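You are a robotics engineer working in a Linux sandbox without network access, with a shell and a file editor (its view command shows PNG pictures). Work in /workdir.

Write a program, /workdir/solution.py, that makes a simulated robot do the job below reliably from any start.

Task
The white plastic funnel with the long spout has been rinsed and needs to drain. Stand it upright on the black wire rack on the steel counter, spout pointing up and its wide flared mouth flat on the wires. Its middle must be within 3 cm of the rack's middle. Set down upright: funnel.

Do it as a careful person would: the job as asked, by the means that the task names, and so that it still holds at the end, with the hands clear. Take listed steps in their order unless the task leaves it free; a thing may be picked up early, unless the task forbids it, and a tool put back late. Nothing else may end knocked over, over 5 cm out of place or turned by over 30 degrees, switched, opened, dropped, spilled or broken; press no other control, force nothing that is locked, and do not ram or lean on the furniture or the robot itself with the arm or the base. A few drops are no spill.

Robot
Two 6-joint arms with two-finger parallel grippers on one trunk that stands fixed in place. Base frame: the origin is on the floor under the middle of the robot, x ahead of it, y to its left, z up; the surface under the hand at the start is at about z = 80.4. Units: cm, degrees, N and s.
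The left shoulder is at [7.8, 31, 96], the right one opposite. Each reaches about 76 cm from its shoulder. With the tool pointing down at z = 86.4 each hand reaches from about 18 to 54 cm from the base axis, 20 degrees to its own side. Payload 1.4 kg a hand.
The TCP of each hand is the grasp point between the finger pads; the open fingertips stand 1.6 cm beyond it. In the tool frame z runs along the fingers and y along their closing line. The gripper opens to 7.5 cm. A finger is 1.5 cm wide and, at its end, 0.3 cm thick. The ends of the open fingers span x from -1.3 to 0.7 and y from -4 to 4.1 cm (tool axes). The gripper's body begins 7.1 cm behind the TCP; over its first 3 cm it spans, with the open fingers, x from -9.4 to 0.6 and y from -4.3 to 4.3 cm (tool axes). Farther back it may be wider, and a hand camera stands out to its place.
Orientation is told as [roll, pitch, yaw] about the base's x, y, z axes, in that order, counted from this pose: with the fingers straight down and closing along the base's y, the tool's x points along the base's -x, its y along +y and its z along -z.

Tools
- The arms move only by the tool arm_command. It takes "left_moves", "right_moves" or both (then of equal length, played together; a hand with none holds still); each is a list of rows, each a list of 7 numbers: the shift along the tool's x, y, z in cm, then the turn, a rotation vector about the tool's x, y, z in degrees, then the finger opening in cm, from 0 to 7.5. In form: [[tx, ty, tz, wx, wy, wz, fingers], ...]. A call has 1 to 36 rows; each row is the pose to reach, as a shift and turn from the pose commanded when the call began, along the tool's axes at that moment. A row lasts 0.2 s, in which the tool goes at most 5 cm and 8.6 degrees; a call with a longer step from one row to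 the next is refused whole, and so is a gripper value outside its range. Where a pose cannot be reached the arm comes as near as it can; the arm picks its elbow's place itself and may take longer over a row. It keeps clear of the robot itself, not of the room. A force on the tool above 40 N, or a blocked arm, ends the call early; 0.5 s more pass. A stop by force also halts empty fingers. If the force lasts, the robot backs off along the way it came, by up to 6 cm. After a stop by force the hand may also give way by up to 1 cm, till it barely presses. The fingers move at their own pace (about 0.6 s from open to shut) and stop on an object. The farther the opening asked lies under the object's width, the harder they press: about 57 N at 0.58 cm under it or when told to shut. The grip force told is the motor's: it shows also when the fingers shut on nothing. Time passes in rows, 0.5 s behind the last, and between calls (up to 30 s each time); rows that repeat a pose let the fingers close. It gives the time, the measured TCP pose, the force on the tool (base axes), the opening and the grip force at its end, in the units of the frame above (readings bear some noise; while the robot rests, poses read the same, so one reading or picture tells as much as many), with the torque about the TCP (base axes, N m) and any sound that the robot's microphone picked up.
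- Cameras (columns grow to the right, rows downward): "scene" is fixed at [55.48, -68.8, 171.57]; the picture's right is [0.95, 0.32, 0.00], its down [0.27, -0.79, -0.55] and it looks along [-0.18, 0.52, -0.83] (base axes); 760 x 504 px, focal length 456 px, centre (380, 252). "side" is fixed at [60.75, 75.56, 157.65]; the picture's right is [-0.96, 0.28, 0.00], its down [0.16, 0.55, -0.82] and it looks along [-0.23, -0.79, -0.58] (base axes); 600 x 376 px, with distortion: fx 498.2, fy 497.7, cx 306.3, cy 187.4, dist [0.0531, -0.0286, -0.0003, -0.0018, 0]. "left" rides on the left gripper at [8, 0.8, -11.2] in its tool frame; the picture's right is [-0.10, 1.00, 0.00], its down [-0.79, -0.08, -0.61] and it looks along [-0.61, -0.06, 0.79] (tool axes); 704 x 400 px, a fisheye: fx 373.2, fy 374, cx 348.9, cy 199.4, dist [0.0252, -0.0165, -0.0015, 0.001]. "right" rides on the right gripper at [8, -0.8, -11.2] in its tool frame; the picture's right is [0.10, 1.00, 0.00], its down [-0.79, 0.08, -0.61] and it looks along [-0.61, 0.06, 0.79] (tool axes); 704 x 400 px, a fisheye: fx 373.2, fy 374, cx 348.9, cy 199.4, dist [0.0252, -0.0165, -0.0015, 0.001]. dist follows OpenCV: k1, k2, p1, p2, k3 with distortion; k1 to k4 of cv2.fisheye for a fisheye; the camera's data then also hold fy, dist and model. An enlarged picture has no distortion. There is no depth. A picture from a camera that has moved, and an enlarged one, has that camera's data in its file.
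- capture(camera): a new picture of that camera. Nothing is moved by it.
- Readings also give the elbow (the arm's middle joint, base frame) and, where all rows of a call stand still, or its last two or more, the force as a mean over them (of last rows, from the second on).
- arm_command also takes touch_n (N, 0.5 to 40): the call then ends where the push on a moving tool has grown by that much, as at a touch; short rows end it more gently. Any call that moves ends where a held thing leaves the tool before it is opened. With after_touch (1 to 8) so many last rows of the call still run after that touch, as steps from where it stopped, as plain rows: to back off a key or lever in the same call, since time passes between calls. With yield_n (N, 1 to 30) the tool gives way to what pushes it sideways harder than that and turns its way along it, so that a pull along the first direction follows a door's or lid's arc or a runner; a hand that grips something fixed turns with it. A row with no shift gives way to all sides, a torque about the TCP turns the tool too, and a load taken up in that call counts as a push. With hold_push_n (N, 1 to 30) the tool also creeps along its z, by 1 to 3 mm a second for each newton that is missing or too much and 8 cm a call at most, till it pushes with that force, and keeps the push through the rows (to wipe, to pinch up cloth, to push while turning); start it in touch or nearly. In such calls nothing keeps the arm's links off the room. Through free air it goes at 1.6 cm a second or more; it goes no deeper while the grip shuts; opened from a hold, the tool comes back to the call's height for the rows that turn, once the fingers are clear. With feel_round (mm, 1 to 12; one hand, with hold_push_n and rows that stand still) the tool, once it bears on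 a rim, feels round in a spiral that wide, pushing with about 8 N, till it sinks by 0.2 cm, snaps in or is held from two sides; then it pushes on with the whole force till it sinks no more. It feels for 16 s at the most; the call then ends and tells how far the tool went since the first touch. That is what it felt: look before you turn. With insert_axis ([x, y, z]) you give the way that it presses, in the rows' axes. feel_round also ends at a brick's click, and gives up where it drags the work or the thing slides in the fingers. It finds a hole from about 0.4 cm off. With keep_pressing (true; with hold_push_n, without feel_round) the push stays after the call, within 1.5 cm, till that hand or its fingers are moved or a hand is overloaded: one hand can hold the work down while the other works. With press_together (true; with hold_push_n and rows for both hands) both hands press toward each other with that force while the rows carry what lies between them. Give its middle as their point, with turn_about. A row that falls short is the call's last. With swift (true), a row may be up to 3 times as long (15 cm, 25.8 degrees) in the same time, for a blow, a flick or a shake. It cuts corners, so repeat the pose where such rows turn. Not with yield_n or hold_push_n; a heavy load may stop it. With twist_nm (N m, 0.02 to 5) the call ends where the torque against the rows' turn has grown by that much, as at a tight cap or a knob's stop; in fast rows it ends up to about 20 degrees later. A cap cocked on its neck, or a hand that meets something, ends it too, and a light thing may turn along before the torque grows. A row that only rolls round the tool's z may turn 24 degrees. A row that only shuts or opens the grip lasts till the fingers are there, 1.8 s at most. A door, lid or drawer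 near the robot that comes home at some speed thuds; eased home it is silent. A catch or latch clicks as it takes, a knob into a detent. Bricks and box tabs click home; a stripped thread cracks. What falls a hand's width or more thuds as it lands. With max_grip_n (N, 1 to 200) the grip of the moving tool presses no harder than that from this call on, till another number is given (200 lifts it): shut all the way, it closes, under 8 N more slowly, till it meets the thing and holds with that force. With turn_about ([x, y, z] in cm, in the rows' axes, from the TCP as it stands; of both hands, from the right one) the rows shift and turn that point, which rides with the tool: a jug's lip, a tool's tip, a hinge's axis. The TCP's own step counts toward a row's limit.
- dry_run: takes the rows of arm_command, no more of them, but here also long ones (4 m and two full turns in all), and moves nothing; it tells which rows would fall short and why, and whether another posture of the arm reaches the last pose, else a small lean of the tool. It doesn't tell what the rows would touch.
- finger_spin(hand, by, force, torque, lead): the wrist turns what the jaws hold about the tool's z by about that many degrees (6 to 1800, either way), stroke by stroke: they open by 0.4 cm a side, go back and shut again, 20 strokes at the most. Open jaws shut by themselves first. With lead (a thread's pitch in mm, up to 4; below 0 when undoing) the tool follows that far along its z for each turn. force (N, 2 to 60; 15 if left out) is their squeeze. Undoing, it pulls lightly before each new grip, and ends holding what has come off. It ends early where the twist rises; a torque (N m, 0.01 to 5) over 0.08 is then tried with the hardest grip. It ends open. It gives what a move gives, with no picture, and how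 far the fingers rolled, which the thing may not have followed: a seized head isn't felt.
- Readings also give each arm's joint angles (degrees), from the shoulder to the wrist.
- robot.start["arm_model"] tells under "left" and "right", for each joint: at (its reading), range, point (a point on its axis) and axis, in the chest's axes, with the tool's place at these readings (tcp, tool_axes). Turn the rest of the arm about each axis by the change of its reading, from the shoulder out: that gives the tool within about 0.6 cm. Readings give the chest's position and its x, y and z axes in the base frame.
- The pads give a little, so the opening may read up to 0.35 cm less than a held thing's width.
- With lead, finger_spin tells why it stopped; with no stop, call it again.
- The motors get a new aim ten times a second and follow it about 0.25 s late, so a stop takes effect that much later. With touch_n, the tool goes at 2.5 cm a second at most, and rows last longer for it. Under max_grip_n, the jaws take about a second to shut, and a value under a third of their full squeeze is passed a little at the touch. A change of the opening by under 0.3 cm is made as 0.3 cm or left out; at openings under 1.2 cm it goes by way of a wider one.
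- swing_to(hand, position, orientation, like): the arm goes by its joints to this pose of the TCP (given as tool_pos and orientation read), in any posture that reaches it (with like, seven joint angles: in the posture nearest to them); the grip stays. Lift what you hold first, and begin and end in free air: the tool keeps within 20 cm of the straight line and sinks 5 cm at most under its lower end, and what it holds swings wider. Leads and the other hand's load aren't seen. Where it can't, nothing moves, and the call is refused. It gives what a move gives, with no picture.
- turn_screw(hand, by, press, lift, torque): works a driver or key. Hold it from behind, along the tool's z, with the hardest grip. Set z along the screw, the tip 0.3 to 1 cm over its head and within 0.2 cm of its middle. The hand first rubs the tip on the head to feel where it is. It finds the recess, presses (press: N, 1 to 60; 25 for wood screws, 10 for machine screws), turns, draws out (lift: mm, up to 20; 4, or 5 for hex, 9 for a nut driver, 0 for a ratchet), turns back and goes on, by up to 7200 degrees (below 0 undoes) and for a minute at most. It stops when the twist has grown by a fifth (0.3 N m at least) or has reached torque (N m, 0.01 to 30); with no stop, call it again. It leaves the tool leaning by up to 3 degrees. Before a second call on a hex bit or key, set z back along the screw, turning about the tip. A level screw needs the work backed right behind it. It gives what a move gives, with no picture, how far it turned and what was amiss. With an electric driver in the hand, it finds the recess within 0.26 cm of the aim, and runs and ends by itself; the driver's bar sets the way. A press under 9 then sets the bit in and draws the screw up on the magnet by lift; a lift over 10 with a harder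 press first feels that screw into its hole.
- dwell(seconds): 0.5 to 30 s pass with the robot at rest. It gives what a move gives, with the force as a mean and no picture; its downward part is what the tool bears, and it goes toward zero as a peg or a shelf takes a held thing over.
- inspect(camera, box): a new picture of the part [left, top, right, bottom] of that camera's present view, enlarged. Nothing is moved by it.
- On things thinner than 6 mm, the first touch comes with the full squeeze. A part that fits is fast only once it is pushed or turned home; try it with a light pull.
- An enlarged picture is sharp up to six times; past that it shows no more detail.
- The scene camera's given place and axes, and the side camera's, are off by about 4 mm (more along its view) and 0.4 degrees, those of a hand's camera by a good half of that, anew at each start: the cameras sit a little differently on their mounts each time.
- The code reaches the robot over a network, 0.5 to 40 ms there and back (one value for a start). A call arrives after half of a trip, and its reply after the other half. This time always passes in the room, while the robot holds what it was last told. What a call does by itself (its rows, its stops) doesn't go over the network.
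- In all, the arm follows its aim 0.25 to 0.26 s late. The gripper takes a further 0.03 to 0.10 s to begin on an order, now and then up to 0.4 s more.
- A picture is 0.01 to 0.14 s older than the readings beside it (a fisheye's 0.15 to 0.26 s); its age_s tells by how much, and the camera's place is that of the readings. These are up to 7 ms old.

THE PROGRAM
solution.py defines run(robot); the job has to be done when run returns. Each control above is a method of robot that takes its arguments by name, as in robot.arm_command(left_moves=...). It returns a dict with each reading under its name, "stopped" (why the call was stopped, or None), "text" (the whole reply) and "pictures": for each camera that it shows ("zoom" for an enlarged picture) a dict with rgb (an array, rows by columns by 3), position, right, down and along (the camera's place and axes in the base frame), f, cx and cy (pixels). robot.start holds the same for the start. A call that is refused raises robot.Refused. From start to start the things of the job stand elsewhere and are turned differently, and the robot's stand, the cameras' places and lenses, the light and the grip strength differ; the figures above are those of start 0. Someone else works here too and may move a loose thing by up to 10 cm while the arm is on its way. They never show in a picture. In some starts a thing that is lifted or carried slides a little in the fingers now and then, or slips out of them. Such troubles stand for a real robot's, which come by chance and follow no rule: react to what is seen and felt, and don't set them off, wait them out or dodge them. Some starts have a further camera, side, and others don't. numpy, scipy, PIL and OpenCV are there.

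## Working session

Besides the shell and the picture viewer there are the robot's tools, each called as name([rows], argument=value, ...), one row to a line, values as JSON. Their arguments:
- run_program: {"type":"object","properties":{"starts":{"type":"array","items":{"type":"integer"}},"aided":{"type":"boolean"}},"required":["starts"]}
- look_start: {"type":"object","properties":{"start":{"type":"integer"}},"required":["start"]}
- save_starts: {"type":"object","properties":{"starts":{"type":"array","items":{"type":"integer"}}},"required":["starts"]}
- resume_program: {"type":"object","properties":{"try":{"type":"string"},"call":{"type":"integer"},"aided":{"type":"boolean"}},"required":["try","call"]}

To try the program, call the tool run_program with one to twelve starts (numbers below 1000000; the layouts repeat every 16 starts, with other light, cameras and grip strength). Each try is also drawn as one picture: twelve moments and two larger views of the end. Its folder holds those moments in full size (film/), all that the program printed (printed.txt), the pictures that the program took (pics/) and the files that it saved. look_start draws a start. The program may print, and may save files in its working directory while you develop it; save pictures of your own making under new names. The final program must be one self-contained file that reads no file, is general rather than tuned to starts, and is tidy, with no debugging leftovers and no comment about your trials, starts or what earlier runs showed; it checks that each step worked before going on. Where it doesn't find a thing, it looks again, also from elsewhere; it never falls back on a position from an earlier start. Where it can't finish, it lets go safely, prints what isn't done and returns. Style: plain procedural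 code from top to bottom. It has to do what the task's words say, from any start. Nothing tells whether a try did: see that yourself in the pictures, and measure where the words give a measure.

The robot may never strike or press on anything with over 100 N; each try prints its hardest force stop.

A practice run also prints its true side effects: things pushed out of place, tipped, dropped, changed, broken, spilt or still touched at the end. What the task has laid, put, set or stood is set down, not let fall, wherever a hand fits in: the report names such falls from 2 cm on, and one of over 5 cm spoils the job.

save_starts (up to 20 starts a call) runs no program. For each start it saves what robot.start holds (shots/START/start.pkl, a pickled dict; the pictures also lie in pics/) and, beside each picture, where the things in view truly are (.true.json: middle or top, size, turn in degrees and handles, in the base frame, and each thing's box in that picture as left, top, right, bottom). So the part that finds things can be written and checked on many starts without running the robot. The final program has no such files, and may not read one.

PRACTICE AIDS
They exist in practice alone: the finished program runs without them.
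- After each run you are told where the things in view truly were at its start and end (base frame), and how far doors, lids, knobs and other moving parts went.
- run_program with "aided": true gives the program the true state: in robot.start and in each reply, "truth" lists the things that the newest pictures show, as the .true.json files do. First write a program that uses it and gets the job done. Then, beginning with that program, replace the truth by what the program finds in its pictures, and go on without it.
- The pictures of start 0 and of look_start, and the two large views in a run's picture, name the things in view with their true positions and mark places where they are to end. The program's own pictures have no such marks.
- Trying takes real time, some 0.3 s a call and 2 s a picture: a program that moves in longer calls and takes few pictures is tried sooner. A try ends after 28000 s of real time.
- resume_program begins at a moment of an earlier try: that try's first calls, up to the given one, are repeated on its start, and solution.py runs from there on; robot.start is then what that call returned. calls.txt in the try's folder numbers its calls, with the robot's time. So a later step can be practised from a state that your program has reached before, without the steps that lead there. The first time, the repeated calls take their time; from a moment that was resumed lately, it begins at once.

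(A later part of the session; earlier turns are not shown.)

```bash
cd /workdir; for s in 8 15 21; do echo "== $s"; grep -v 'zoom.*err \[ *-\?[0-9][0-9]\.' runs/009_start$s/log.txt | cut -c1-190; done; grep -h 'TEXT\|STOP' runs/009*/log.txt
```

```text
== 8
  10.1    rack 6 err [0.44 0.05 0.05] [0.65 0.85]
  10.1    fit 7 zoom moved [-0.2   0.05  0.22] lean 0 err [0.31 0.05 0.22] tilt 0/0 [0.81 0.84 0.98 0.92 0.84] 0.87
  10.1    fit 8 zoom moved [-0.18 -1.29 -0.31] lean 7 err [  3.77 -47.85  -0.28] tilt 7/0 [0.28 0.79 0.86 0.24 0.24] 0.43
  10.1 SURVEY foot [47.34 13.06 81.67] axis [-0. -0.  1.] rack [ 40.54 -19.15  82.2   96.87] bowl [47.34 13.06] off 32.92 true 32.93
  10.1 PLAN ('left', array([10.5, 30. ]), array([-22.,  33.,   8.,  30.,   0.,   0.]))
  17.8    fit 11 left moved [-0.77 -0.77  1.67] lean 4 err [-0.38 -0.49  1.85] tilt 4/0 [0.38 0.85 0.77 0.77 0.77] 0.75
  20.6    fit 13 left moved [ 0.2  -0.36 -0.06] lean 5 err [ 0.06 -0.9   1.8 ] tilt 5/0 [0.51 0.91 0.79 0.9  0.79] 0.82
  25.2 PICK_UP True at [47.36 11.85 93.72] lag [-0.21  0.23 -0.11] w 3.63 true [47.  12.8 90. ] 1
  25.2    place (array([ 40.54, -19.15,  82.2 ]), 'off 0.0')
  28.7       carry True [ 47.48  11.77 104.29] w 3.64 [ 46.9  12.7 100.6] 2
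  29.7       carry True [ 47.48  11.73 105.51] w 3.64 [ 46.9  12.7 101.8] 2
  32.0       carry True [ 47.43   0.78 106.71] w 3.64 [ 47.1   2.1 103. ] 1
  34.9       carry True [ 44.86 -10.25  98.73] w 3.63 [44.8 -8.5 94.8] 1
  37.3       carry True [ 39.96 -20.04  97.84] w 3.63 [ 40.2 -18.   93.7] 2
  37.3 CARRY True at [ 39.96 -20.04  97.84] lag [-0.04  0.46 -0.02] w 3.63 true [ 40.2 -18.   93.7] 2
  37.3    rack 22 err [ 0.41  0.06 -0.09] [0.62 0.64]
  37.3    fit 23 zoom moved [-0.13  1.06 -0.55] lean 2 err [ 0.27 -0.    0.05] tilt 2/2 [0.76 0.9  0.55 0.69 0.55] 0.75
  37.3    place (array([ 40.51, -19.14,  82.2 ]), 'off 0.0')
  41.4       step -0.7 z 95.96 lag 0.36 foot 83.3 tilt 0
  42.3       step -0.7 z 95.25 lag 0.35 foot 82.6 tilt 0
  43.2       step -0.7 z 94.90 lag 0.70 foot 82.2 tilt 0
  44.2       step -0.7 z 94.98 lag 1.48 foot 82.3 tilt 1
  45.1       step 0.7 z 95.02 lag 0.82 foot 82.3 tilt 1
  45.1 SET_DOWN None at [ 40.28 -21.5   95.02] lag [0.18 0.03 0.82] w 3.63 true [ 40.6 -19.6  90.8] 1
  55.6 LET_GO None at [ 10.36  54.58 107.76] lag [ 0.1   0.39 -0.09] w 7.5 true [ 40.7 -19.7  90.7] 0
  55.6    rack 35 err [0.44 0.04 0.06] [0.66 0.74]
  55.6    fit 36 zoom moved [-0.28 -0.04  0.05] lean 1 err [ 0.04  0.18 -0.65] tilt 1/0 [0.73 0.49 0.48 0.9  0.48] 0.66
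  55.6    fit 37 zoom moved [ 0.43  0.96 -1.11] lean 14 err [-7.98 60.51 -1.7 ] tilt 14/0 [0.11 0.13 0.86 0.3  0.13] 0.28
  55.6    fit 34 scene moved [-0.33  0.09 -0.01] lean 2 err [54.86 59.36 -3.29] tilt 78/0 [0.71 0.   0.   0.   0.  ] 0.21
  55.6 SURVEY foot [ 40.81 -19.49  81.49] axis [-0.01 -0.    1.  ] rack [ 40.54 -19.16  82.2   96.88] bowl [47.84 13.06] off 0.43 true 0.78
== 15
   5.7    TEXT 3 ow 2 (row 2: joint 4 at its end (1 is at the shoulder); short by 0.8 cm and 1.0 degrees) right joints allow a turn about the tool's z of: [70.0, -20.0] chest position: [0.01
   7.8    rack 6 err [-0.71  0.84  0.37] [0.91 0.71]
   7.8    fit 7 zoom moved [-0.06  0.24  0.21] lean 0 err [-0.56  0.25  0.21] tilt 0/0 [0.54 0.95 0.71 0.93 0.71] 0.75
   7.8    fit 9 zoom moved [-0.06  0.53 -0.73] lean 14 err [-0.54 -0.03  0.05] tilt 1/0 [0.57 0.95 0.71 0.92 0.71] 0.76
   7.8    fit 11 zoom moved [-0.2  -0.47  1.05] lean 7 err [-0.25 -2.89 -1.83] tilt 73/0 [0.31 0.79 0.67 0.94 0.67] 0.64
   7.8    fit 12 zoom moved [-0.17 -1.01 -1.96] lean 10 err [-0.28  0.4  -0.7 ] tilt 55/0 [0.24 0.78 0.72 0.89 0.72] 0.63
   7.8    fit 14 zoom moved [-0.19 -0.04  0.16] lean 5 err [-4.27  1.08  1.41] tilt 32/0 [0.36 0.26 0.84 0.26 0.26] 0.38
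   7.8 SURVEY foot [61.49 28.1  81.19] axis [-0.   -0.01  1.  ] rack [ 69.39 -12.66  82.2  164.74] bowl [61.49 28.1 ] off 41.52 true 42.28
   7.8 PLAN ('left', array([10.5, 22. ]), array([-2., 42.,  6., 22.,  1.,  1.]))
  48.3    fit 17 left moved [ 2.23 -0.44  1.51] lean 3 err [ 1.5  -0.55  1.2 ] tilt 3/0 [0.27 0.71 0.54 0.48 0.48] 0.52
  51.6    fit 19 left moved [-2.14  2.09  1.3 ] lean 9 err [-0.42  1.05  2.53] tilt 8/0 [0.08 0.35 0.5  0.59 0.35] 0.42
  51.6 PICK_UP False at [60.25 27.7  94.43] lag [-0.09  0.08  0.36] w 7.49 true [62. 28. 90.] 0
  61.7 LET_GO None at [ 10.29  54.5  107.98] lag [0.03 0.31 0.13] w 7.49 true [62. 28. 90.] 0
  61.7    rack 25 err [-0.7   0.81  0.35] [0.91 0.71]
  61.7    fit 26 zoom moved [-0.08  0.41  0.42] lean 0 err [-0.58  0.44  0.42] tilt 0/0 [0.54 0.96 0.71 0.93 0.71] 0.75
  61.7 SURVEY foot [61.43 28.5  81.57] axis [-0.   -0.01  1.  ] rack [ 69.4  -12.69  82.2  164.73] bowl [61.49 28.1 ] off 41.95 true 42.28
  61.7 PLAN ('left', array([10.5, 22. ]), array([-2., 42.,  6., 22.,  0.,  0.]))
  69.5    fit 30 left moved [ 2.86 -1.27  1.46] lean 7 err [ 1.84 -0.82  1.56] tilt 7/0 [0.25 0.66 0.62 0.5  0.5 ] 0.53
  73.1    fit 32 left moved [-1.64  2.15  1.39] lean 9 err [0.32 0.77 2.98] tilt 9/0 [0.06 0.31 0.55 0.62 0.31] 0.42
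  76.8 PICK_UP True at [62.81 28.77 94.81] lag [-0.05 -0.24  0.44] w 3.41 true [62.  28.4 90. ] 2
  76.8    place (array([60.74, -7.69, 82.2 ]), 'off 10.0')
  80.3       carry True [ 62.77  28.85 104.53] w 3.43 [61.7 28.5 99.6] 3
  81.4       carry True [ 62.8   28.86 106.77] w 3.43 [ 61.8  28.5 101.9] 3
  84.0       carry True [ 64.98  17.3  108.35] w 3.43 [ 64.2  17.5 103.5] 2
  87.1       carry True [64.7   4.54 99.6 ] w 3.43 [64.   5.  94.7] 2
  89.7       carry True [62.18 -7.71 99.3 ] w 3.43 [61.6 -7.2 94.3] 1
  89.7 CARRY True at [62.18 -7.71 99.3 ] lag [-0.09  0.26  0.41] w 3.43 true [61.6 -7.2 94.3] 1
  89.7    rack 41 err [-0.71  0.83  0.36] [0.85 0.64]
  89.7    fit 42 zoom moved [ 0.35  0.44 -0.18] lean 1 err [-0.59 -0.07  0.09] tilt 1/1 [ 0.71  0.52  0.16 -0.09 -0.09] 0.60
  89.7    place (array([60.73, -7.67, 82.2 ]), 'off 10.0')
  93.7       step -0.7 z 96.87 lag 0.48 foot 83.3 tilt 1
  94.7       step -0.7 z 96.07 lag 0.38 foot 82.5 tilt 1
  95.6       step -0.7 z 95.79 lag 0.80 foot 82.3 tilt 0
  96.5       step -0.7 z 95.87 lag 1.58 foot 82.3 tilt 1
  97.5       step 0.7 z 95.91 lag 0.92 foot 82.3 tilt 1
  97.5 SET_DOWN None at [62.03 -8.39 95.91] lag [ 0.15 -0.    0.92] w 3.43 true [61.7 -7.8 90.8] 1
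 108.3 LET_GO None at [ 10.31  54.53 107.87] lag [0.05 0.34 0.02] w 7.49 true [61.8 -8.  90.7] 0
 108.3    rack 54 err [-0.7   0.81  0.35] [0.87 0.6 ]
 108.3    fit 55 zoom moved [-0.27  1.76  0.87] lean 0 err [-0.56 -0.21  0.17] tilt 0/0 [0.86 0.95 0.84 0.87 0.84] 0.87
 108.3 SURVEY foot [61.26 -8.16 82.02] axis [-0.   -0.01  1.  ] rack [ 69.4  -12.69  82.2  164.73] bowl [61.49 28.1 ] off 9.32 true 9.96
 108.3 PLAN ('right', array([10.5, 16. ]), array([21., 45.,  5., 16.,  0.,  0.]))
 116.7    fit 59 right moved [-2.03 -3.09  0.32] lean 10 err [1.55 0.75 0.2 ] tilt 10/0 [0.03 0.57 0.75 0.73 0.57] 0.60
 119.2    fit 61 right moved [-0.97 -0.29 -0.12] lean 1 err [0.26 0.34 0.04] tilt 1/0 [0.23 0.89 0.89 0.86 0.86] 0.81
 122.9 PICK_UP True at [ 59.   -11.37  93.04] lag [-0.08 -0.01  0.33] w 3.62 true [ 58.2 -11.7  90.7] 0
 122.9    place (array([ 69.4 , -12.69,  82.2 ]), 'off 0.0')
 125.2       carry True [ 58.7  -11.51  94.53] w 3.62 [ 57.8 -11.9  92.2] 3
 126.3       carry True [ 58.85 -11.44  97.11] w 3.62 [ 58.  -11.8  94.8] 2
 128.6       carry True [ 66.67 -15.33  98.51] w 3.62 [ 65.7 -15.4  96.2] 1
 128.6 CARRY True at [ 66.67 -15.33  98.51] lag [-0.25  0.23  0.23] w 3.62 true [ 65.7 -15.4  96.2] 1
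 128.6    rack 68 err [-0.69  0.77  0.33] [0.82 0.73]
 128.6    fit 69 zoom moved [-4.24 -1.55  1.18] lean 2 err [-0.62  1.04  0.95] tilt 2/1 [0.79 0.02 0.84 0.79 0.02] 0.76
 128.6    place (array([ 69.41, -12.73,  82.2 ]), 'off 0.0')
 131.2       carry True [ 66.66 -15.34  98.48] w 3.62 [ 65.7 -15.4  96.2] 1
 132.1       carry True [ 66.66 -15.35  98.47] w 3.62 [ 65.7 -15.4  96.2] 1
 133.7       carry True [ 70.81 -14.14  95.34] w 3.62 [ 70.  -14.3  93. ] 1
 133.7 CARRY True at [ 70.81 -14.14  95.34] lag [-0.41 -0.16 -0.39] w 3.62 true [ 70.  -14.3  93. ] 1
 133.7    rack 74 err [-0.7   0.79  0.34] [0.84 0.67]
 133.7    fit 75 zoom moved [-0.08 -1.17 -0.14] lean 1 err [-0.68  0.36  0.51] tilt 1/1 [0.82 0.08 0.93 0.77 0.08] 0.79
 133.7    place (array([ 69.4 , -12.71,  82.2 ]), 'off 0.0')
 137.7       step -0.7 z 93.96 lag -0.09 foot 83.1 tilt 1
 138.7       step -0.7 z 93.58 lag 0.23 foot 82.7 tilt 2
 139.6       step -0.7 z 93.23 lag 0.58 foot 82.4 tilt 2
 140.6       step -0.7 z 93.24 lag 1.29 foot 82.4 tilt 2
 141.5       step 0.7 z 93.28 lag 0.63 foot 82.4 tilt 2
 141.5 SET_DOWN None at [ 71.45 -12.92  93.28] lag [ 0.15 -0.14  0.63] w 3.62 true [ 70.8 -13.2  90.9] 2
 152.5 LET_GO None at [ 10.26 -54.19 107.82] lag [-0.   -0.   -0.03] w 7.49 true [ 70.9 -12.8  90.7] 0
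 152.5    rack 87 err [-0.71  0.82  0.35] [0.87 0.62]
 152.5    fit 88 zoom moved [-0.11  1.54  0.81] lean 2 err [-0.52 -0.56  0.11] tilt 2/0 [0.84 0.93 0.92 0.9  0.9 ] 0.89
 152.5 SURVEY foot [ 70.37 -13.11  81.96] axis [ 0.   -0.03  1.  ] rack [ 69.39 -12.68  82.2  164.74] bowl [61.49 28.6 ] off 1.07 true 1.06
== 21
  10.2    rack 6 err [0.78 1.14 0.31] [0.79 0.83]
  10.2    fit 7 zoom moved [ 0.14 -0.31  0.28] lean 1 err [0.64 1.65 0.28] tilt 1/0 [0.57 0.89 0.99 0.94 0.89] 0.82
  10.2 SURVEY foot [57.63 24.56 81.47] axis [0.   0.01 1.  ] rack [ 62.78 -18.66  82.2   19.25] bowl [57.63 24.56] off 43.52 true 43.09
  10.2 PLAN ('left', array([10.5, 10. ]), array([-6., 37.,  3., 10., -0., -1.]))
  18.8    fit 11 left moved [-0.02 -1.76 -1.61] lean 3 err [ 0.43 -0.16 -1.63] tilt 3/0 [0.   0.64 0.66 0.7  0.64] 0.60
  22.0    fit 13 left moved [ 0.06 -0.08  2.19] lean 7 err [ 0.23 -0.41  0.58] tilt 7/0 [0.02 0.43 0.53 0.29 0.29] 0.34
  22.0 PICK_UP False at [53.68 23.34 90.57] lag [-0.28  0.1  -0.07] w 7.5 true [57. 23. 90.] 0
  33.4 LET_GO None at [ 10.22  54.07 107.85] lag [-0.04 -0.12  0.  ] w 7.5 true [57. 23. 90.] 0
  33.4    rack 19 err [0.78 1.13 0.32] [0.79 0.83]
  33.4    fit 20 zoom moved [ 0.13 -0.39  0.36] lean 1 err [0.62 1.58 0.36] tilt 1/0 [0.57 0.89 0.99 0.93 0.89] 0.82
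  33.4 SURVEY foot [57.61 24.5  81.54] axis [0.   0.01 1.  ] rack [ 62.78 -18.67  82.2   19.27] bowl [57.63 25.06] off 43.47 true 43.09
  33.4 PLAN ('left', array([10.5, 10. ]), array([-6., 37.,  3., 10., -0., -1.]))
  41.8    fit 24 left moved [ 0.21 -1.82 -1.7 ] lean 2 err [ 0.7  -0.31 -1.66] tilt 3/0 [0.   0.63 0.57 0.58 0.57] 0.53
  45.0    fit 26 left moved [-0.09  0.14  0.74] lean 9 err [ 0.16  0.05 -0.88] tilt 9/0 [-0.05  0.35  0.44  0.47  0.35] 0.36
  48.9 PICK_UP True at [57.99 22.75 91.52] lag [-0.14 -0.07  0.43] w 3.61 true [57.  22.9 90. ] 1
  48.9    place (array([ 62.78, -18.67,  82.2 ]), 'off 0.0')
  52.6       carry True [ 57.87  22.84 101.48] w 3.63 [56.8 23.  99.9] 3
  53.7       carry True [ 57.99  22.85 103.5 ] w 3.63 [ 56.9  23.  101.9] 3
  56.5       carry True [ 62.7   10.15 104.61] w 3.63 [ 61.7  10.5 103. ] 2
  59.8       carry True [64.22 -4.93 96.37] w 3.63 [63.3 -4.5 94.6] 2
  62.7       carry True [ 62.19 -20.21  96.51] w 3.63 [ 61.3 -19.8  95.5] 1
  62.7 CARRY True at [ 62.19 -20.21  96.51] lag [0.04 0.16 0.66] w 3.63 true [ 61.3 -19.8  95.5] 1
  62.7    rack 35 err [0.78 1.14 0.28] [0.74 0.71]
  62.7    fit 36 zoom moved [-1.1  -0.04 -0.2 ] lean 2 err [0.53 0.98 0.75] tilt 2/2 [0.8  0.96 0.64 0.94 0.64] 0.81
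  62.7    place (array([ 62.78, -18.66,  82.2 ]), 'off 0.0')
  67.3       step -0.7 z 92.94 lag 0.08 foot 82.4 tilt 0
  68.2       step -0.7 z 92.76 lag 0.60 foot 82.3 tilt 1
  69.2       step -0.7 z 92.76 lag 1.30 foot 82.3 tilt 1
  70.1       step 0.7 z 92.81 lag 0.65 foot 82.3 tilt 1
  70.1 SET_DOWN None at [ 62.97 -20.34  92.81] lag [-0.09 -0.09  0.65] w 3.63 true [ 61.7 -20.   90.8] 1
  82.2 LET_GO None at [ 10.19  54.18 107.78] lag [-0.07 -0.01 -0.07] w 7.5 true [ 61.8 -20.1  90.7] 0
  82.2    rack 47 err [0.78 1.14 0.3 ] [0.8  0.74]
  82.2    fit 48 zoom moved [-0.01 -0.18  0.84] lean 0 err [0.68 1.4  0.14] tilt 0/0 [0.8  0.93 0.98 0.93 0.93] 0.90
  82.2 SURVEY foot [ 62.46 -18.73  82.03] axis [0. 0. 1.] rack [ 62.78 -18.66  82.2   19.26] bowl [57.63 25.06] off 0.32 true 0.36
   5.5    TEXT 3  2 (row 2: joint 4 at its end (1 is at the shoulder); short by 0.5 cm and 0.0 degrees) right joints allow a turn about the tool's z of: [80.0, -170.0] chest position: [-0.0, -0.0, 95.98] chest axes: [[1.0, 0.0, 0.0], [0.0, 1.0, 0.0], [0.0, 0.0, 1.0]]
   5.8    TEXT 3  (row 6: joint 4 at its end (1 is at the shoulder); short by 1.2 cm and 0.0 degrees) right joints allow a turn about the tool's z of: [120.0, -120.0] chest position: [0.01, -0.01, 95.99] chest axes: [[1.0, 0.0, 0.0], [0.0, 1.0, 0.0], [0.0, 0.0, 1.0]]
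   5.7    TEXT 3 ow 2 (row 2: joint 4 at its end (1 is at the shoulder); short by 0.8 cm and 1.0 degrees) right joints allow a turn about the tool's z of: [70.0, -20.0] chest position: [0.01, 0.0, 95.99] chest axes: [[1.0, 0.0, 0.0], [0.0, 1.0, 0.0], [0.0, 0.0, 1.0]]
   5.6    TEXT 3 w 2 (row 2: joint 4 at its end (1 is at the shoulder); short by 0.8 cm and 1.0 degrees) right joints allow a turn about the tool's z of: [70.0, -20.0] chest position: [-0.0, 0.01, 95.99] chest axes: [[1.0, 0.0, 0.0], [0.0, 1.0, 0.0], [0.0, 0.0, 1.0]]
```

```bash
cd /workdir; ls; ls dev; wc -l dev/p1.py dev/p2.py; cat dev/p1.py
```

```text
__pycache__
dev
pics
runs
shots
solution.py
start0
clean.py
exp2.py
exp3.py
head.py
m0.png
m8.png
mk.sh
mont.py
motion.py
ms.png
p1.py
p2.py
prof.py
rect.py
show.py
t1.py
t2.py
t3.py
t4.py
t5.py
t6.py
t7.py
vision.py
wrap.py
z.png
z2.png
  360 dev/p1.py
  393 dev/p2.py
  753 total
"""Stand the funnel on its mouth in the middle of the wire rack.

The funnel, the rack and the bowl are found by matching their outlines to the pictures. A hand takes the
funnel by its spout and sets it down, on the way for the other hand if one alone can't reach. This is
repeated until the pictures show it standing in the rack's middle. Units are cm and degrees, in the base frame.
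"""
import cv2
import numpy as np
from scipy.ndimage import maximum_filter1d, uniform_filter1d
from scipy.spatial.transform import Rotation

UP = np.array([0.0, 0.0, 1.0])

# The things. The funnel's foot is the middle of its mouth, and its axis runs from there to the spout's tip.
COUNTER_Z = 80.4
WORK_AREA = np.array([[25.0, -65.0], [95.0, 55.0]])
RACK_Z, RACK_HALF = COUNTER_Z + 1.8, np.array([19.75, 12.75])
BOWL_Z, BOWL_RADIUS = COUNTER_Z + 9.0, 9.2
LENGTH, MID_SPOUT = 16.85, 12.0
FUNNEL_H = np.array([0.0, 0.55, 0.6, 2.65, 4.95, 6.95, LENGTH])
FUNNEL_R = np.array([4.62, 4.62, 3.75, 3.68, 2.56, 1.98, 1.57])
FUNNEL_RINGS = [(0.0, 3.6), (0.0, 4.62), (0.55, 4.62), (0.6, 3.75), (LENGTH, 1.57), (LENGTH, 1.44)]
SPOUT_TAPER = 0.083

# The robot. HAND_BALLS (x, y, z, radius in tool axes) cover the open fingers, the body and the camera.
HANDS = ("left", "right")
ARM_FOOT = {"left": np.array([6.0, 30.0, 96.0]), "right": np.array([6.0, -30.0, 96.0])}
SHOULDER_OUT, UPPER_ARM, FOREARM, WRIST_LINK, ELBOW_KINK, STRETCH = 2.0, 26.4, 25.2, 7.4, 13.76, 51.2
WRIST_IN_TOOL = np.array([-4.4, 0.0, -16.65])
TOOL_DOWN = np.diag([-1.0, 1.0, -1.0])
TOOL_LEVEL = np.array([[0.0, 0.0, 1.0], [0.0, 1.0, 0.0], [-1.0, 0.0, 0.0]])
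HAND_BALLS = np.array(
    [[x, side * 3.8, z, r] for side in (-1, 1) for x, z, r in
     ((-0.3, 1.0, 0.6), (0.0, -3.0, 1.0), (-4.5, -3.0, 1.0), (0.0, -7.5, 1.0), (-8.8, -8.0, 1.2), (-4.4, -11.0, 4.5))]
    + [[-4.4, 0.0, -17.0, 5.5], [4.0, 0.0, -13.0, 2.0], [8.6, 0.0, -12.0, 2.0]])
OPEN = 7.5

# The work. A grip is the height on the funnel and the angle by which the fingers point toward its mouth.
GRIPS = np.array([[height, angle] for height in (10.5, 12.0, 13.5) for angle in (4, 10, 16, 22, *range(30, 180, 10))
                  if (LENGTH - height) * np.sin(np.radians(angle)) < 5.0])
GRIP_COST = ((GRIPS[:, 1] - 22) / 60) ** 2 + 0.2 * (GRIPS[:, 0] - 10.5)
GRIP_DEPTH, STANDOFF, HOVER = 0.4, 9.0, 3.5
ASIDE = {"left": 80.0, "right": -80.0}
LOOKOUTS = [("left", -10.0), ("right", 10.0), ("left", -40.0), ("right", 40.0), ("right", -15.0), ("left", 15.0)]
MIDDLE_TOLERANCE, ATTEMPTS = 2.2, 10


# Geometry

def unit(vectors):
    return vectors / np.linalg.norm(vectors, axis=-1, keepdims=True)


def turn(vectors):
    return Rotation.from_rotvec(vectors, degrees=True).as_matrix()


def angle_between(a, b):
    return np.degrees(np.arccos(np.clip(np.sum(a * b, axis=-1), -1.0, 1.0)))


def level_distance(a, b):
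    return np.linalg.norm(a[..., :2] - b[..., :2], axis=-1)


def grid(*axes):
    return np.stack(np.meshgrid(*axes, indexing="ij"), -1).reshape(-1, len(axes))


def frame_along(direction):
    """Three square unit rows, the first along direction one way or the other."""
    return np.linalg.svd(direction[None])[2]


def climb(score, start, spread, random, rounds=8, count=300):
    """Maximise score (of an array of parameter rows) by sampling ever closer round the best rows."""
    best, covariance = np.array(start, float), np.diag(np.square(spread))
    for _ in range(rounds):
        rows = random.multivariate_normal(best, covariance, count)
        rows[0] = best
        values = score(rows)
        order = np.argsort(-values)[: count // 10]
        offsets = rows[order] - rows[order].mean(0)
        best, covariance = rows[order[0]], 0.15 * covariance + offsets.T @ offsets / len(order)
    return best, float(values[order[0]])


# Pictures

def make_view(picture):
    """A picture without distortion, also as log brightness, with its camera."""
    rgb = picture["rgb"]
    lens = np.array([[picture["f"], 0, picture["cx"] - 0.5], [0, picture.get("fy", picture["f"]), picture["cy"] - 0.5], [0, 0, 1.0]])
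    if "dist" in picture:
        model = cv2.fisheye if picture["model"] == "fisheye" else cv2
        maps = model.initUndistortRectifyMap(lens, np.array(picture["dist"], float), np.eye(3), lens, rgb.shape[1::-1], cv2.CV_32FC1)
        rgb = cv2.remap(rgb, *maps, cv2.INTER_CUBIC, borderMode=cv2.BORDER_REPLICATE)
    axes = np.array([picture["right"], picture["down"], picture["along"]], float)
    rgb = rgb.astype(np.float32)
    return {"eye": np.array(picture["position"], float), "matrix": lens @ axes, "f": picture["f"],
            "size": np.array(rgb.shape[1::-1]), "rgb": rgb, "log": np.log(rgb + 20.0)}


def project(view, points):
    q = (points - view["eye"]).astype(np.float32) @ view["matrix"].T.astype(np.float32)
    return q[..., :2] / np.maximum(q[..., 2:], 0.1)


def sample(view, image, points):
    return cv2.remap(image, project(view, points), None, cv2.INTER_LINEAR)


def in_picture(view, points):
    pixels = project(view, points)
    return np.all((pixels > 1) & (pixels < view["size"] - 2), axis=-1)


def pixels_per_cm(view, point):
    return view["f"] / np.linalg.norm(point - view["eye"])


def take_view(robot, camera):
    return {**make_view(robot.capture(camera=camera)["pictures"][camera]), "camera": camera}


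def close_up(robot, view, point, reach):
    """A fixed camera's enlarged view of what lies within reach of point; a hand's camera is near enough as it is."""
    box = np.clip(project(view, point) + reach * pixels_per_cm(view, point) * np.array([[-1], [1]]), 0, view["size"]).astype(int)
    if view["camera"] in HANDS or min(box[1] - box[0]) < 30:
        return view
    return make_view(robot.inspect(camera=view["camera"], box=box.ravel().tolist())["pictures"]["zoom"])


def edge_map(view, blur, faint=0.015):
    """Edge strength from 0 to 1, as a vector at twice the edge's angle."""
    image = cv2.GaussianBlur(view["log"], (0, 0), blur)
    gx, gy = cv2.Scharr(image, -1, 1, 0, scale=1 / 32), cv2.Scharr(image, -1, 0, 1, scale=1 / 32)
    energy = (gx * gx + gy * gy).mean(2)
    floor = 6 * np.percentile(energy[::4, ::4], 25) + (faint / blur) ** 2
    return np.dstack([(gx * gx - gy * gy).mean(2), (2 * gx * gy).mean(2)]) / (energy + floor)[..., None].astype(np.float32)


def blue_map(view, blur):
    """How bluish the picture is, whatever its brightness."""
    red, green, blue = cv2.split(np.log(cv2.GaussianBlur(view["rgb"], (0, 0), blur) + 2.0))
    return blue - 0.7 * green - 0.3 * red


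def wire_map(view, scale):
    """Strength of thin dark lines, from 0 to 1."""
    grey = cv2.GaussianBlur(view["log"].mean(2), (0, 0), max(0.6, 0.07 * scale))
    size = 2 * int(max(2, 0.45 * scale)) + 1
    depth = cv2.morphologyEx(grey, cv2.MORPH_BLACKHAT, cv2.getStructuringElement(cv2.MORPH_ELLIPSE, (size, size))) ** 2
    return depth / (depth + 0.12 ** 2)


def edge_support(view, edges, outlines, tangents):
    """How well the picture's edges agree with each of several like outlines, point by point."""
    typical = outlines[len(outlines) // 2]
    along = unit(project(view, typical + 0.1 * tangents) - project(view, typical - 0.1 * tangents) + 1e-6)
    found = sample(view, edges, outlines)
    return found[..., 0] * (along[:, 1] ** 2 - along[:, 0] ** 2) - found[..., 1] * (2 * along[:, 0] * along[:, 1])


def ring(radius, height, count):
    """Points and tangents of a level circle round the z axis."""
    t = np.linspace(0, 2 * np.pi, count, endpoint=False)
    return np.stack([radius * np.cos(t), radius * np.sin(t), np.full(count, height)], -1), np.stack([-np.sin(t), np.cos(t), 0 * t], -1)


# The rack, as (x, y, z, yaw) of the middle of its top, and the bowl, as the middle of its rim

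def rack_lines():
    """Points on the rack's frame, on its wires, in its meshes and on the bare counter round it."""
    frame, near, far = (np.vstack([grid(np.arange(-18, 19), [-b, b]), grid([-a, a], np.arange(-11, 12))])
                        for a, b in RACK_HALF + [[0.0], [1.2], [2.4]])
    across, lengthwise = np.arange(-14, 15) * 1.25, np.arange(-3, 4) * 3.25
    gaps_x, gaps_y = np.arange(-14.5, 15) * 1.25, np.arange(-3.5, 4) * 3.25
    return frame, np.vstack([grid(across, gaps_y), grid(gaps_x, lengthwise)]), grid(gaps_x, gaps_y), np.vstack([near, far])


def rack_points(racks, local):
    """Where these points of the rack's own plane lie, for each of several poses."""
    c, s = np.cos(np.radians(racks[:, 3:])), np.sin(np.radians(racks[:, 3:]))
    x, y = local.T
    return racks[:, None, :3] + np.stack([c * x - s * y, s * x + c * y, np.zeros((len(racks), len(x)))], -1)


def outside_rack(rack, points):
    """How far points lie beyond the rack's edge, seen from above; below 0 within it."""
    return np.max(np.abs((points - rack[:3]) @ turn(rack[3] * UP))[..., :2] - RACK_HALF, axis=-1)


def search_rack(view):
    """The rack's rough pose: a field of wires with bare counter round it, in the picture as seen from above."""
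    cell, reach = 0.5, 28.0
    xs, ys = (np.arange(low - reach, high + reach, cell) for low, high in WORK_AREA.T)
    wires = wire_map(view, pixels_per_cm(view, np.append(WORK_AREA.mean(0), RACK_Z)))
    above = sample(view, cv2.GaussianBlur(wires, (0, 0), 1.0), grid(xs, ys, [RACK_Z]).reshape(len(xs), len(ys), 3))
    steps = np.arange(-reach, reach + cell, cell)
    patch = grid(steps, steps, [0.0]).reshape(len(steps), len(steps), 3)
    found = []
    for yaw in np.arange(0.0, 180.0, 3.0):
        out = outside_rack(np.array([0.0, 0.0, 0.0, yaw]), patch)
        parts = ((out < 0, 1.0), (np.abs(out) < 0.5, 0.5), ((out > 0.8) & (out < 3.5), -1.5))
        template = sum(weight * part / part.sum() for part, weight in parts).astype(np.float32)
        _, value, _, (j, i) = cv2.minMaxLoc(cv2.matchTemplate(above, template, cv2.TM_CCORR))
        found.append([value, xs[i] + reach, ys[j] + reach, RACK_Z, yaw])
    return np.array(max(found)[1:])


def fit_rack(view, rack):
    """The rack's pose near a rough one, and by how much its frame and its wires stand out there."""
    scale = pixels_per_cm(view, rack[:3])
    sharp, lines, random = wire_map(view, scale), rack_lines(), np.random.default_rng(0)
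    for blur, spread, weights in ((0.35, [1.0, 1.0, 0.3, 2.0], (1, 0, 0, -1)), (0.08, [0.2, 0.2, 0.4, 0.4], (1, 1, -1, 0))):
        wires = cv2.GaussianBlur(sharp, (0, 0), blur * scale)

        def score(rows):
            total = sum(weight * sample(view, wires, rack_points(rows, part)).mean(1) for weight, part in zip(weights, lines) if weight)
            return total - 0.003 * (rows[:, 2] - RACK_Z) ** 2

        rack, _ = climb(score, rack, spread, random, count=400)
    frame, on_wires, meshes, around = (sample(view, sharp, rack_points(rack[None], part)).mean() for part in lines)
    return rack, np.array([frame - around, on_wires - meshes])


def find_rack(robot, view):
    """The rack's pose, or None where this view doesn't show it."""
    rough = search_rack(view)
    rack, contrast = fit_rack(close_up(robot, view, rough[:3], 24.0), rough)
    return rack if np.all(contrast > [0.3, 0.1]) else None


def find_bowl(view, near):
    """Where the bowl's rim shows within 12 cm of near; taken to be at near where it doesn't show."""
    near = np.append(near[:2], BOWL_Z)
    edges = cv2.GaussianBlur(edge_map(view, 0.8), (0, 0), 0.15 * pixels_per_cm(view, near))
    points, tangents = ring(BOWL_RADIUS, 0.0, 48)
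    places = near + grid(np.arange(-12, 12.1, 0.5), np.arange(-12, 12.1, 0.5), [0.0])
    values = edge_support(view, edges, points + places[:, None], tangents).mean(1)
    return places[values.argmax()] if values.max() > 0.33 else near


# The funnel, as (foot, axis)

def funnel_outline(funnel, eye, step):
    """The funnel's edges as seen from eye, and points on its plain face.

    The edges come as points, tangents and part numbers: 0 the bell, 1 and 2 the upper spout's sides, 3 its tip.
    """
    foot, axis = funnel
    eye_h = (eye - foot) @ axis
    toward = unit(eye - foot - eye_h * axis + 1e-6)
    eye_r = (eye - foot) @ toward
    h = np.arange(1.0, LENGTH, step)
    r = np.interp(h, FUNNEL_H, FUNNEL_R)
    slope = (np.interp(h + 0.1, FUNNEL_H, FUNNEL_R) - np.interp(h - 0.1, FUNNEL_H, FUNNEL_R)) / 0.2
    c = (r + slope * (eye_h - h)) / max(eye_r, 1e-3)
    h, r, slope, c = (values[np.abs(c) < 0.95] for values in (h, r, slope, c))
    lines = [(np.stack([r * c, r * s, h], -1), np.stack([slope * c, slope * s, np.ones_like(h)], -1))
             for s in (np.sqrt(1 - c * c), -np.sqrt(1 - c * c))]
    lines += [ring(radius, height, int(np.sqrt(radius) * 7 / step)) for height, radius in FUNNEL_RINGS]
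    points, tangents = (np.vstack(arrays) for arrays in zip(*lines))
    rays = points[:, None] + unit([eye_r, 0, eye_h] - points)[:, None] * np.geomspace(0.1, 20, 40)[:, None]
    seen = ~np.any(np.hypot(rays[..., 0], rays[..., 1]) < np.interp(rays[..., 2], FUNNEL_H, FUNNEL_R, 0, 0) - 0.02, axis=1)
    parts = np.select([points[:, 2] < 7.0, points[:, 2] < 10.5, points[:, 2] == LENGTH, points[:, 1] > 0], [0, -1, 3, 1], 2)
    face_h, t = grid(np.arange(3.0, 15.1, 1.5), [-0.4, 0.0, 0.4]).T
    face_r = np.interp(face_h, FUNNEL_H, FUNNEL_R)
    face = np.stack([face_r * np.cos(t), face_r * np.sin(t), face_h], -1)
    frame = np.array([toward, np.cross(axis, toward), axis])
    return foot + points[seen] @ frame, tangents[seen] @ frame, parts[seen], foot + face @ frame


def search_funnel(view, tilts, keep):
    """The best few rough poses of a funnel that rests in the work area at one of these tilts."""
    scale = pixels_per_cm(view, np.append(WORK_AREA.mean(0), COUNTER_Z))
    edges, wires = cv2.GaussianBlur(edge_map(view, 0.8), (0, 0), 0.15 * scale), wire_map(view, scale)
    shifts = grid(np.arange(-7, 7, 0.5), np.arange(-7, 7, 0.5), [0.0])[:, None]
    found = []
    for tilt in np.radians(tilts):
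        height = COUNTER_Z + 1.1 + FUNNEL_R[0] * np.sin(tilt)
        for foot in grid(*(np.arange(low + 7, high + 7, 14.0) for low, high in WORK_AREA.T), [height]):
            for axis in ring(np.sin(tilt), np.cos(tilt), max(1, int(48 * np.sin(tilt))))[0]:
                points, tangents, _, face = funnel_outline((foot, axis), view["eye"], 1.0)
                values = edge_support(view, edges, points + shifts, tangents).mean(1) - 0.3 * sample(view, wires, face + shifts).mean(1)
                found.append((values.max(), foot + shifts[values.argmax(), 0], axis))
    chosen = []
    for _, foot, axis in sorted(found, key=lambda item: -item[0]):
        if len(chosen) < keep and all(np.linalg.norm(foot - other) > 3 or angle_between(axis, way) > 20 for other, way in chosen):
            chosen.append((foot, axis))
    return chosen


def fit_funnel(view, guess, shift, lean, shares, tint=0.0):
    """The best pose within shift (cm) and lean (degrees) of a guess, and the support that it has there.

    The support tells how well the outline shows: at the bell, each side of the spout, the tip, and the
    weakest of the last three. shares weighs these five. Against a white wall the funnel shows mainly by
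    being bluer; tint is the part of the support that comes from this rather than from edges.
    """
    pivot = guess[0] + MID_SPOUT * guess[1]
    shifts = frame_along(pivot - view["eye"]) * [[min(shift, 3.0)], [shift], [shift]]
    leans = frame_along(guess[1])[1:] * lean
    scale = pixels_per_cm(view, pivot)
    sharp, wires = edge_map(view, np.clip(0.07 * scale, 0.8, 1.5), 0.007 if tint else 0.015), wire_map(view, scale)
    stages = [(spread, cv2.GaussianBlur(sharp, (0, 0), blur * scale), blue_map(view, (0.08 + blur / 2) * scale), 0.12 + blur)
              for spread, blur in ((0.6, 0.2), (0.25, 0.08), (0.1, 0.02))]
    random = np.random.default_rng(0)

    def pose(row):
        axis = turn(row[3:] @ leans) @ guess[1]
        return pivot + row[:3] @ shifts - MID_SPOUT * axis, axis

    def outline(row):
        foot, axis = pose(row)
        points, tangents, parts, face = funnel_outline((foot, axis), view["eye"], 0.5)
        normals = unit(np.cross(tangents, points - view["eye"]))
        core = foot + np.clip((points - foot) @ axis, 2.0, LENGTH - 2.0)[:, None] * axis
        normals *= np.sign(np.sum(normals * (points - core), axis=1, keepdims=True))
        members = (parts == np.arange(4)[:, None]) & in_picture(view, points)
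        points, face = ((p - pivot - row[:3] @ shifts) @ turn(row[3:] @ leans) for p in (points, face))
        return points, tangents, normals, members / np.maximum(members.sum(1, keepdims=True), [[25], [6], [6], [5]]), face

    def match(rows, edges, blue, gap, points, tangents, normals, members, face):
        turns, places = turn(rows[:, 3:] @ leans).transpose(0, 2, 1), (pivot + rows[:, :3] @ shifts)[:, None]
        outlines = points @ turns + places
        found = edge_support(view, edges, outlines, tangents)
        if tint:
            bluer = sample(view, blue, outlines - gap * normals) - sample(view, blue, outlines + gap * normals)
            found = (1 - tint) * found + tint * np.tanh(bluer / 0.011)
        support = found @ members.T
        support = np.column_stack([support, support[:, 1:].min(1)])
        clutter = sample(view, wires, face @ turns + places).mean(1)
        stray = np.sum(0.01 * rows ** 2 + np.maximum(np.abs(rows) - 1, 0), axis=1)
        return support @ shares - 0.3 * clutter - stray, support

    seeds = random.uniform(-1, 1, (12000, 5))
    fits = []
    for row in seeds[np.argsort(-match(seeds, *stages[0][1:], *outline(np.zeros(5)))[0])[:6]]:
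        for spread, *maps in stages:
            lines = outline(row)
            row, value = climb(lambda rows: match(rows, *maps, *lines)[0], row, spread / np.array([shift] * 3 + [lean / 6] * 2), random, 6)
        fits.append((value, row))
    row = max(fits, key=lambda fit: fit[0])[1]
    return pose(row), match(row[None], *stages[-1][1:], *outline(row))[1][0]


def find_funnel(robot, view):
    """The funnel's pose, standing, leaning or lying, or None where this view doesn't show it."""
    shares = np.array([0.3, 0.15, 0.15, 0.25, 0.15])
    fits = []
    for tilts, keep, enough in (([0], 2, 0.75), ([15, 30, 45, 60, 80, 100], 6, 0.55)):
        for foot, axis in search_funnel(view, tilts, keep):
            funnel, support = fit_funnel(close_up(robot, view, foot + 8 * axis, 12.0), (foot, axis), 2.0, 14.0, shares)
            fits.append((support @ shares, funnel))
        value, funnel = max(fits, key=lambda fit: fit[0])
        if value > enough:
            return funnel
    return None
```

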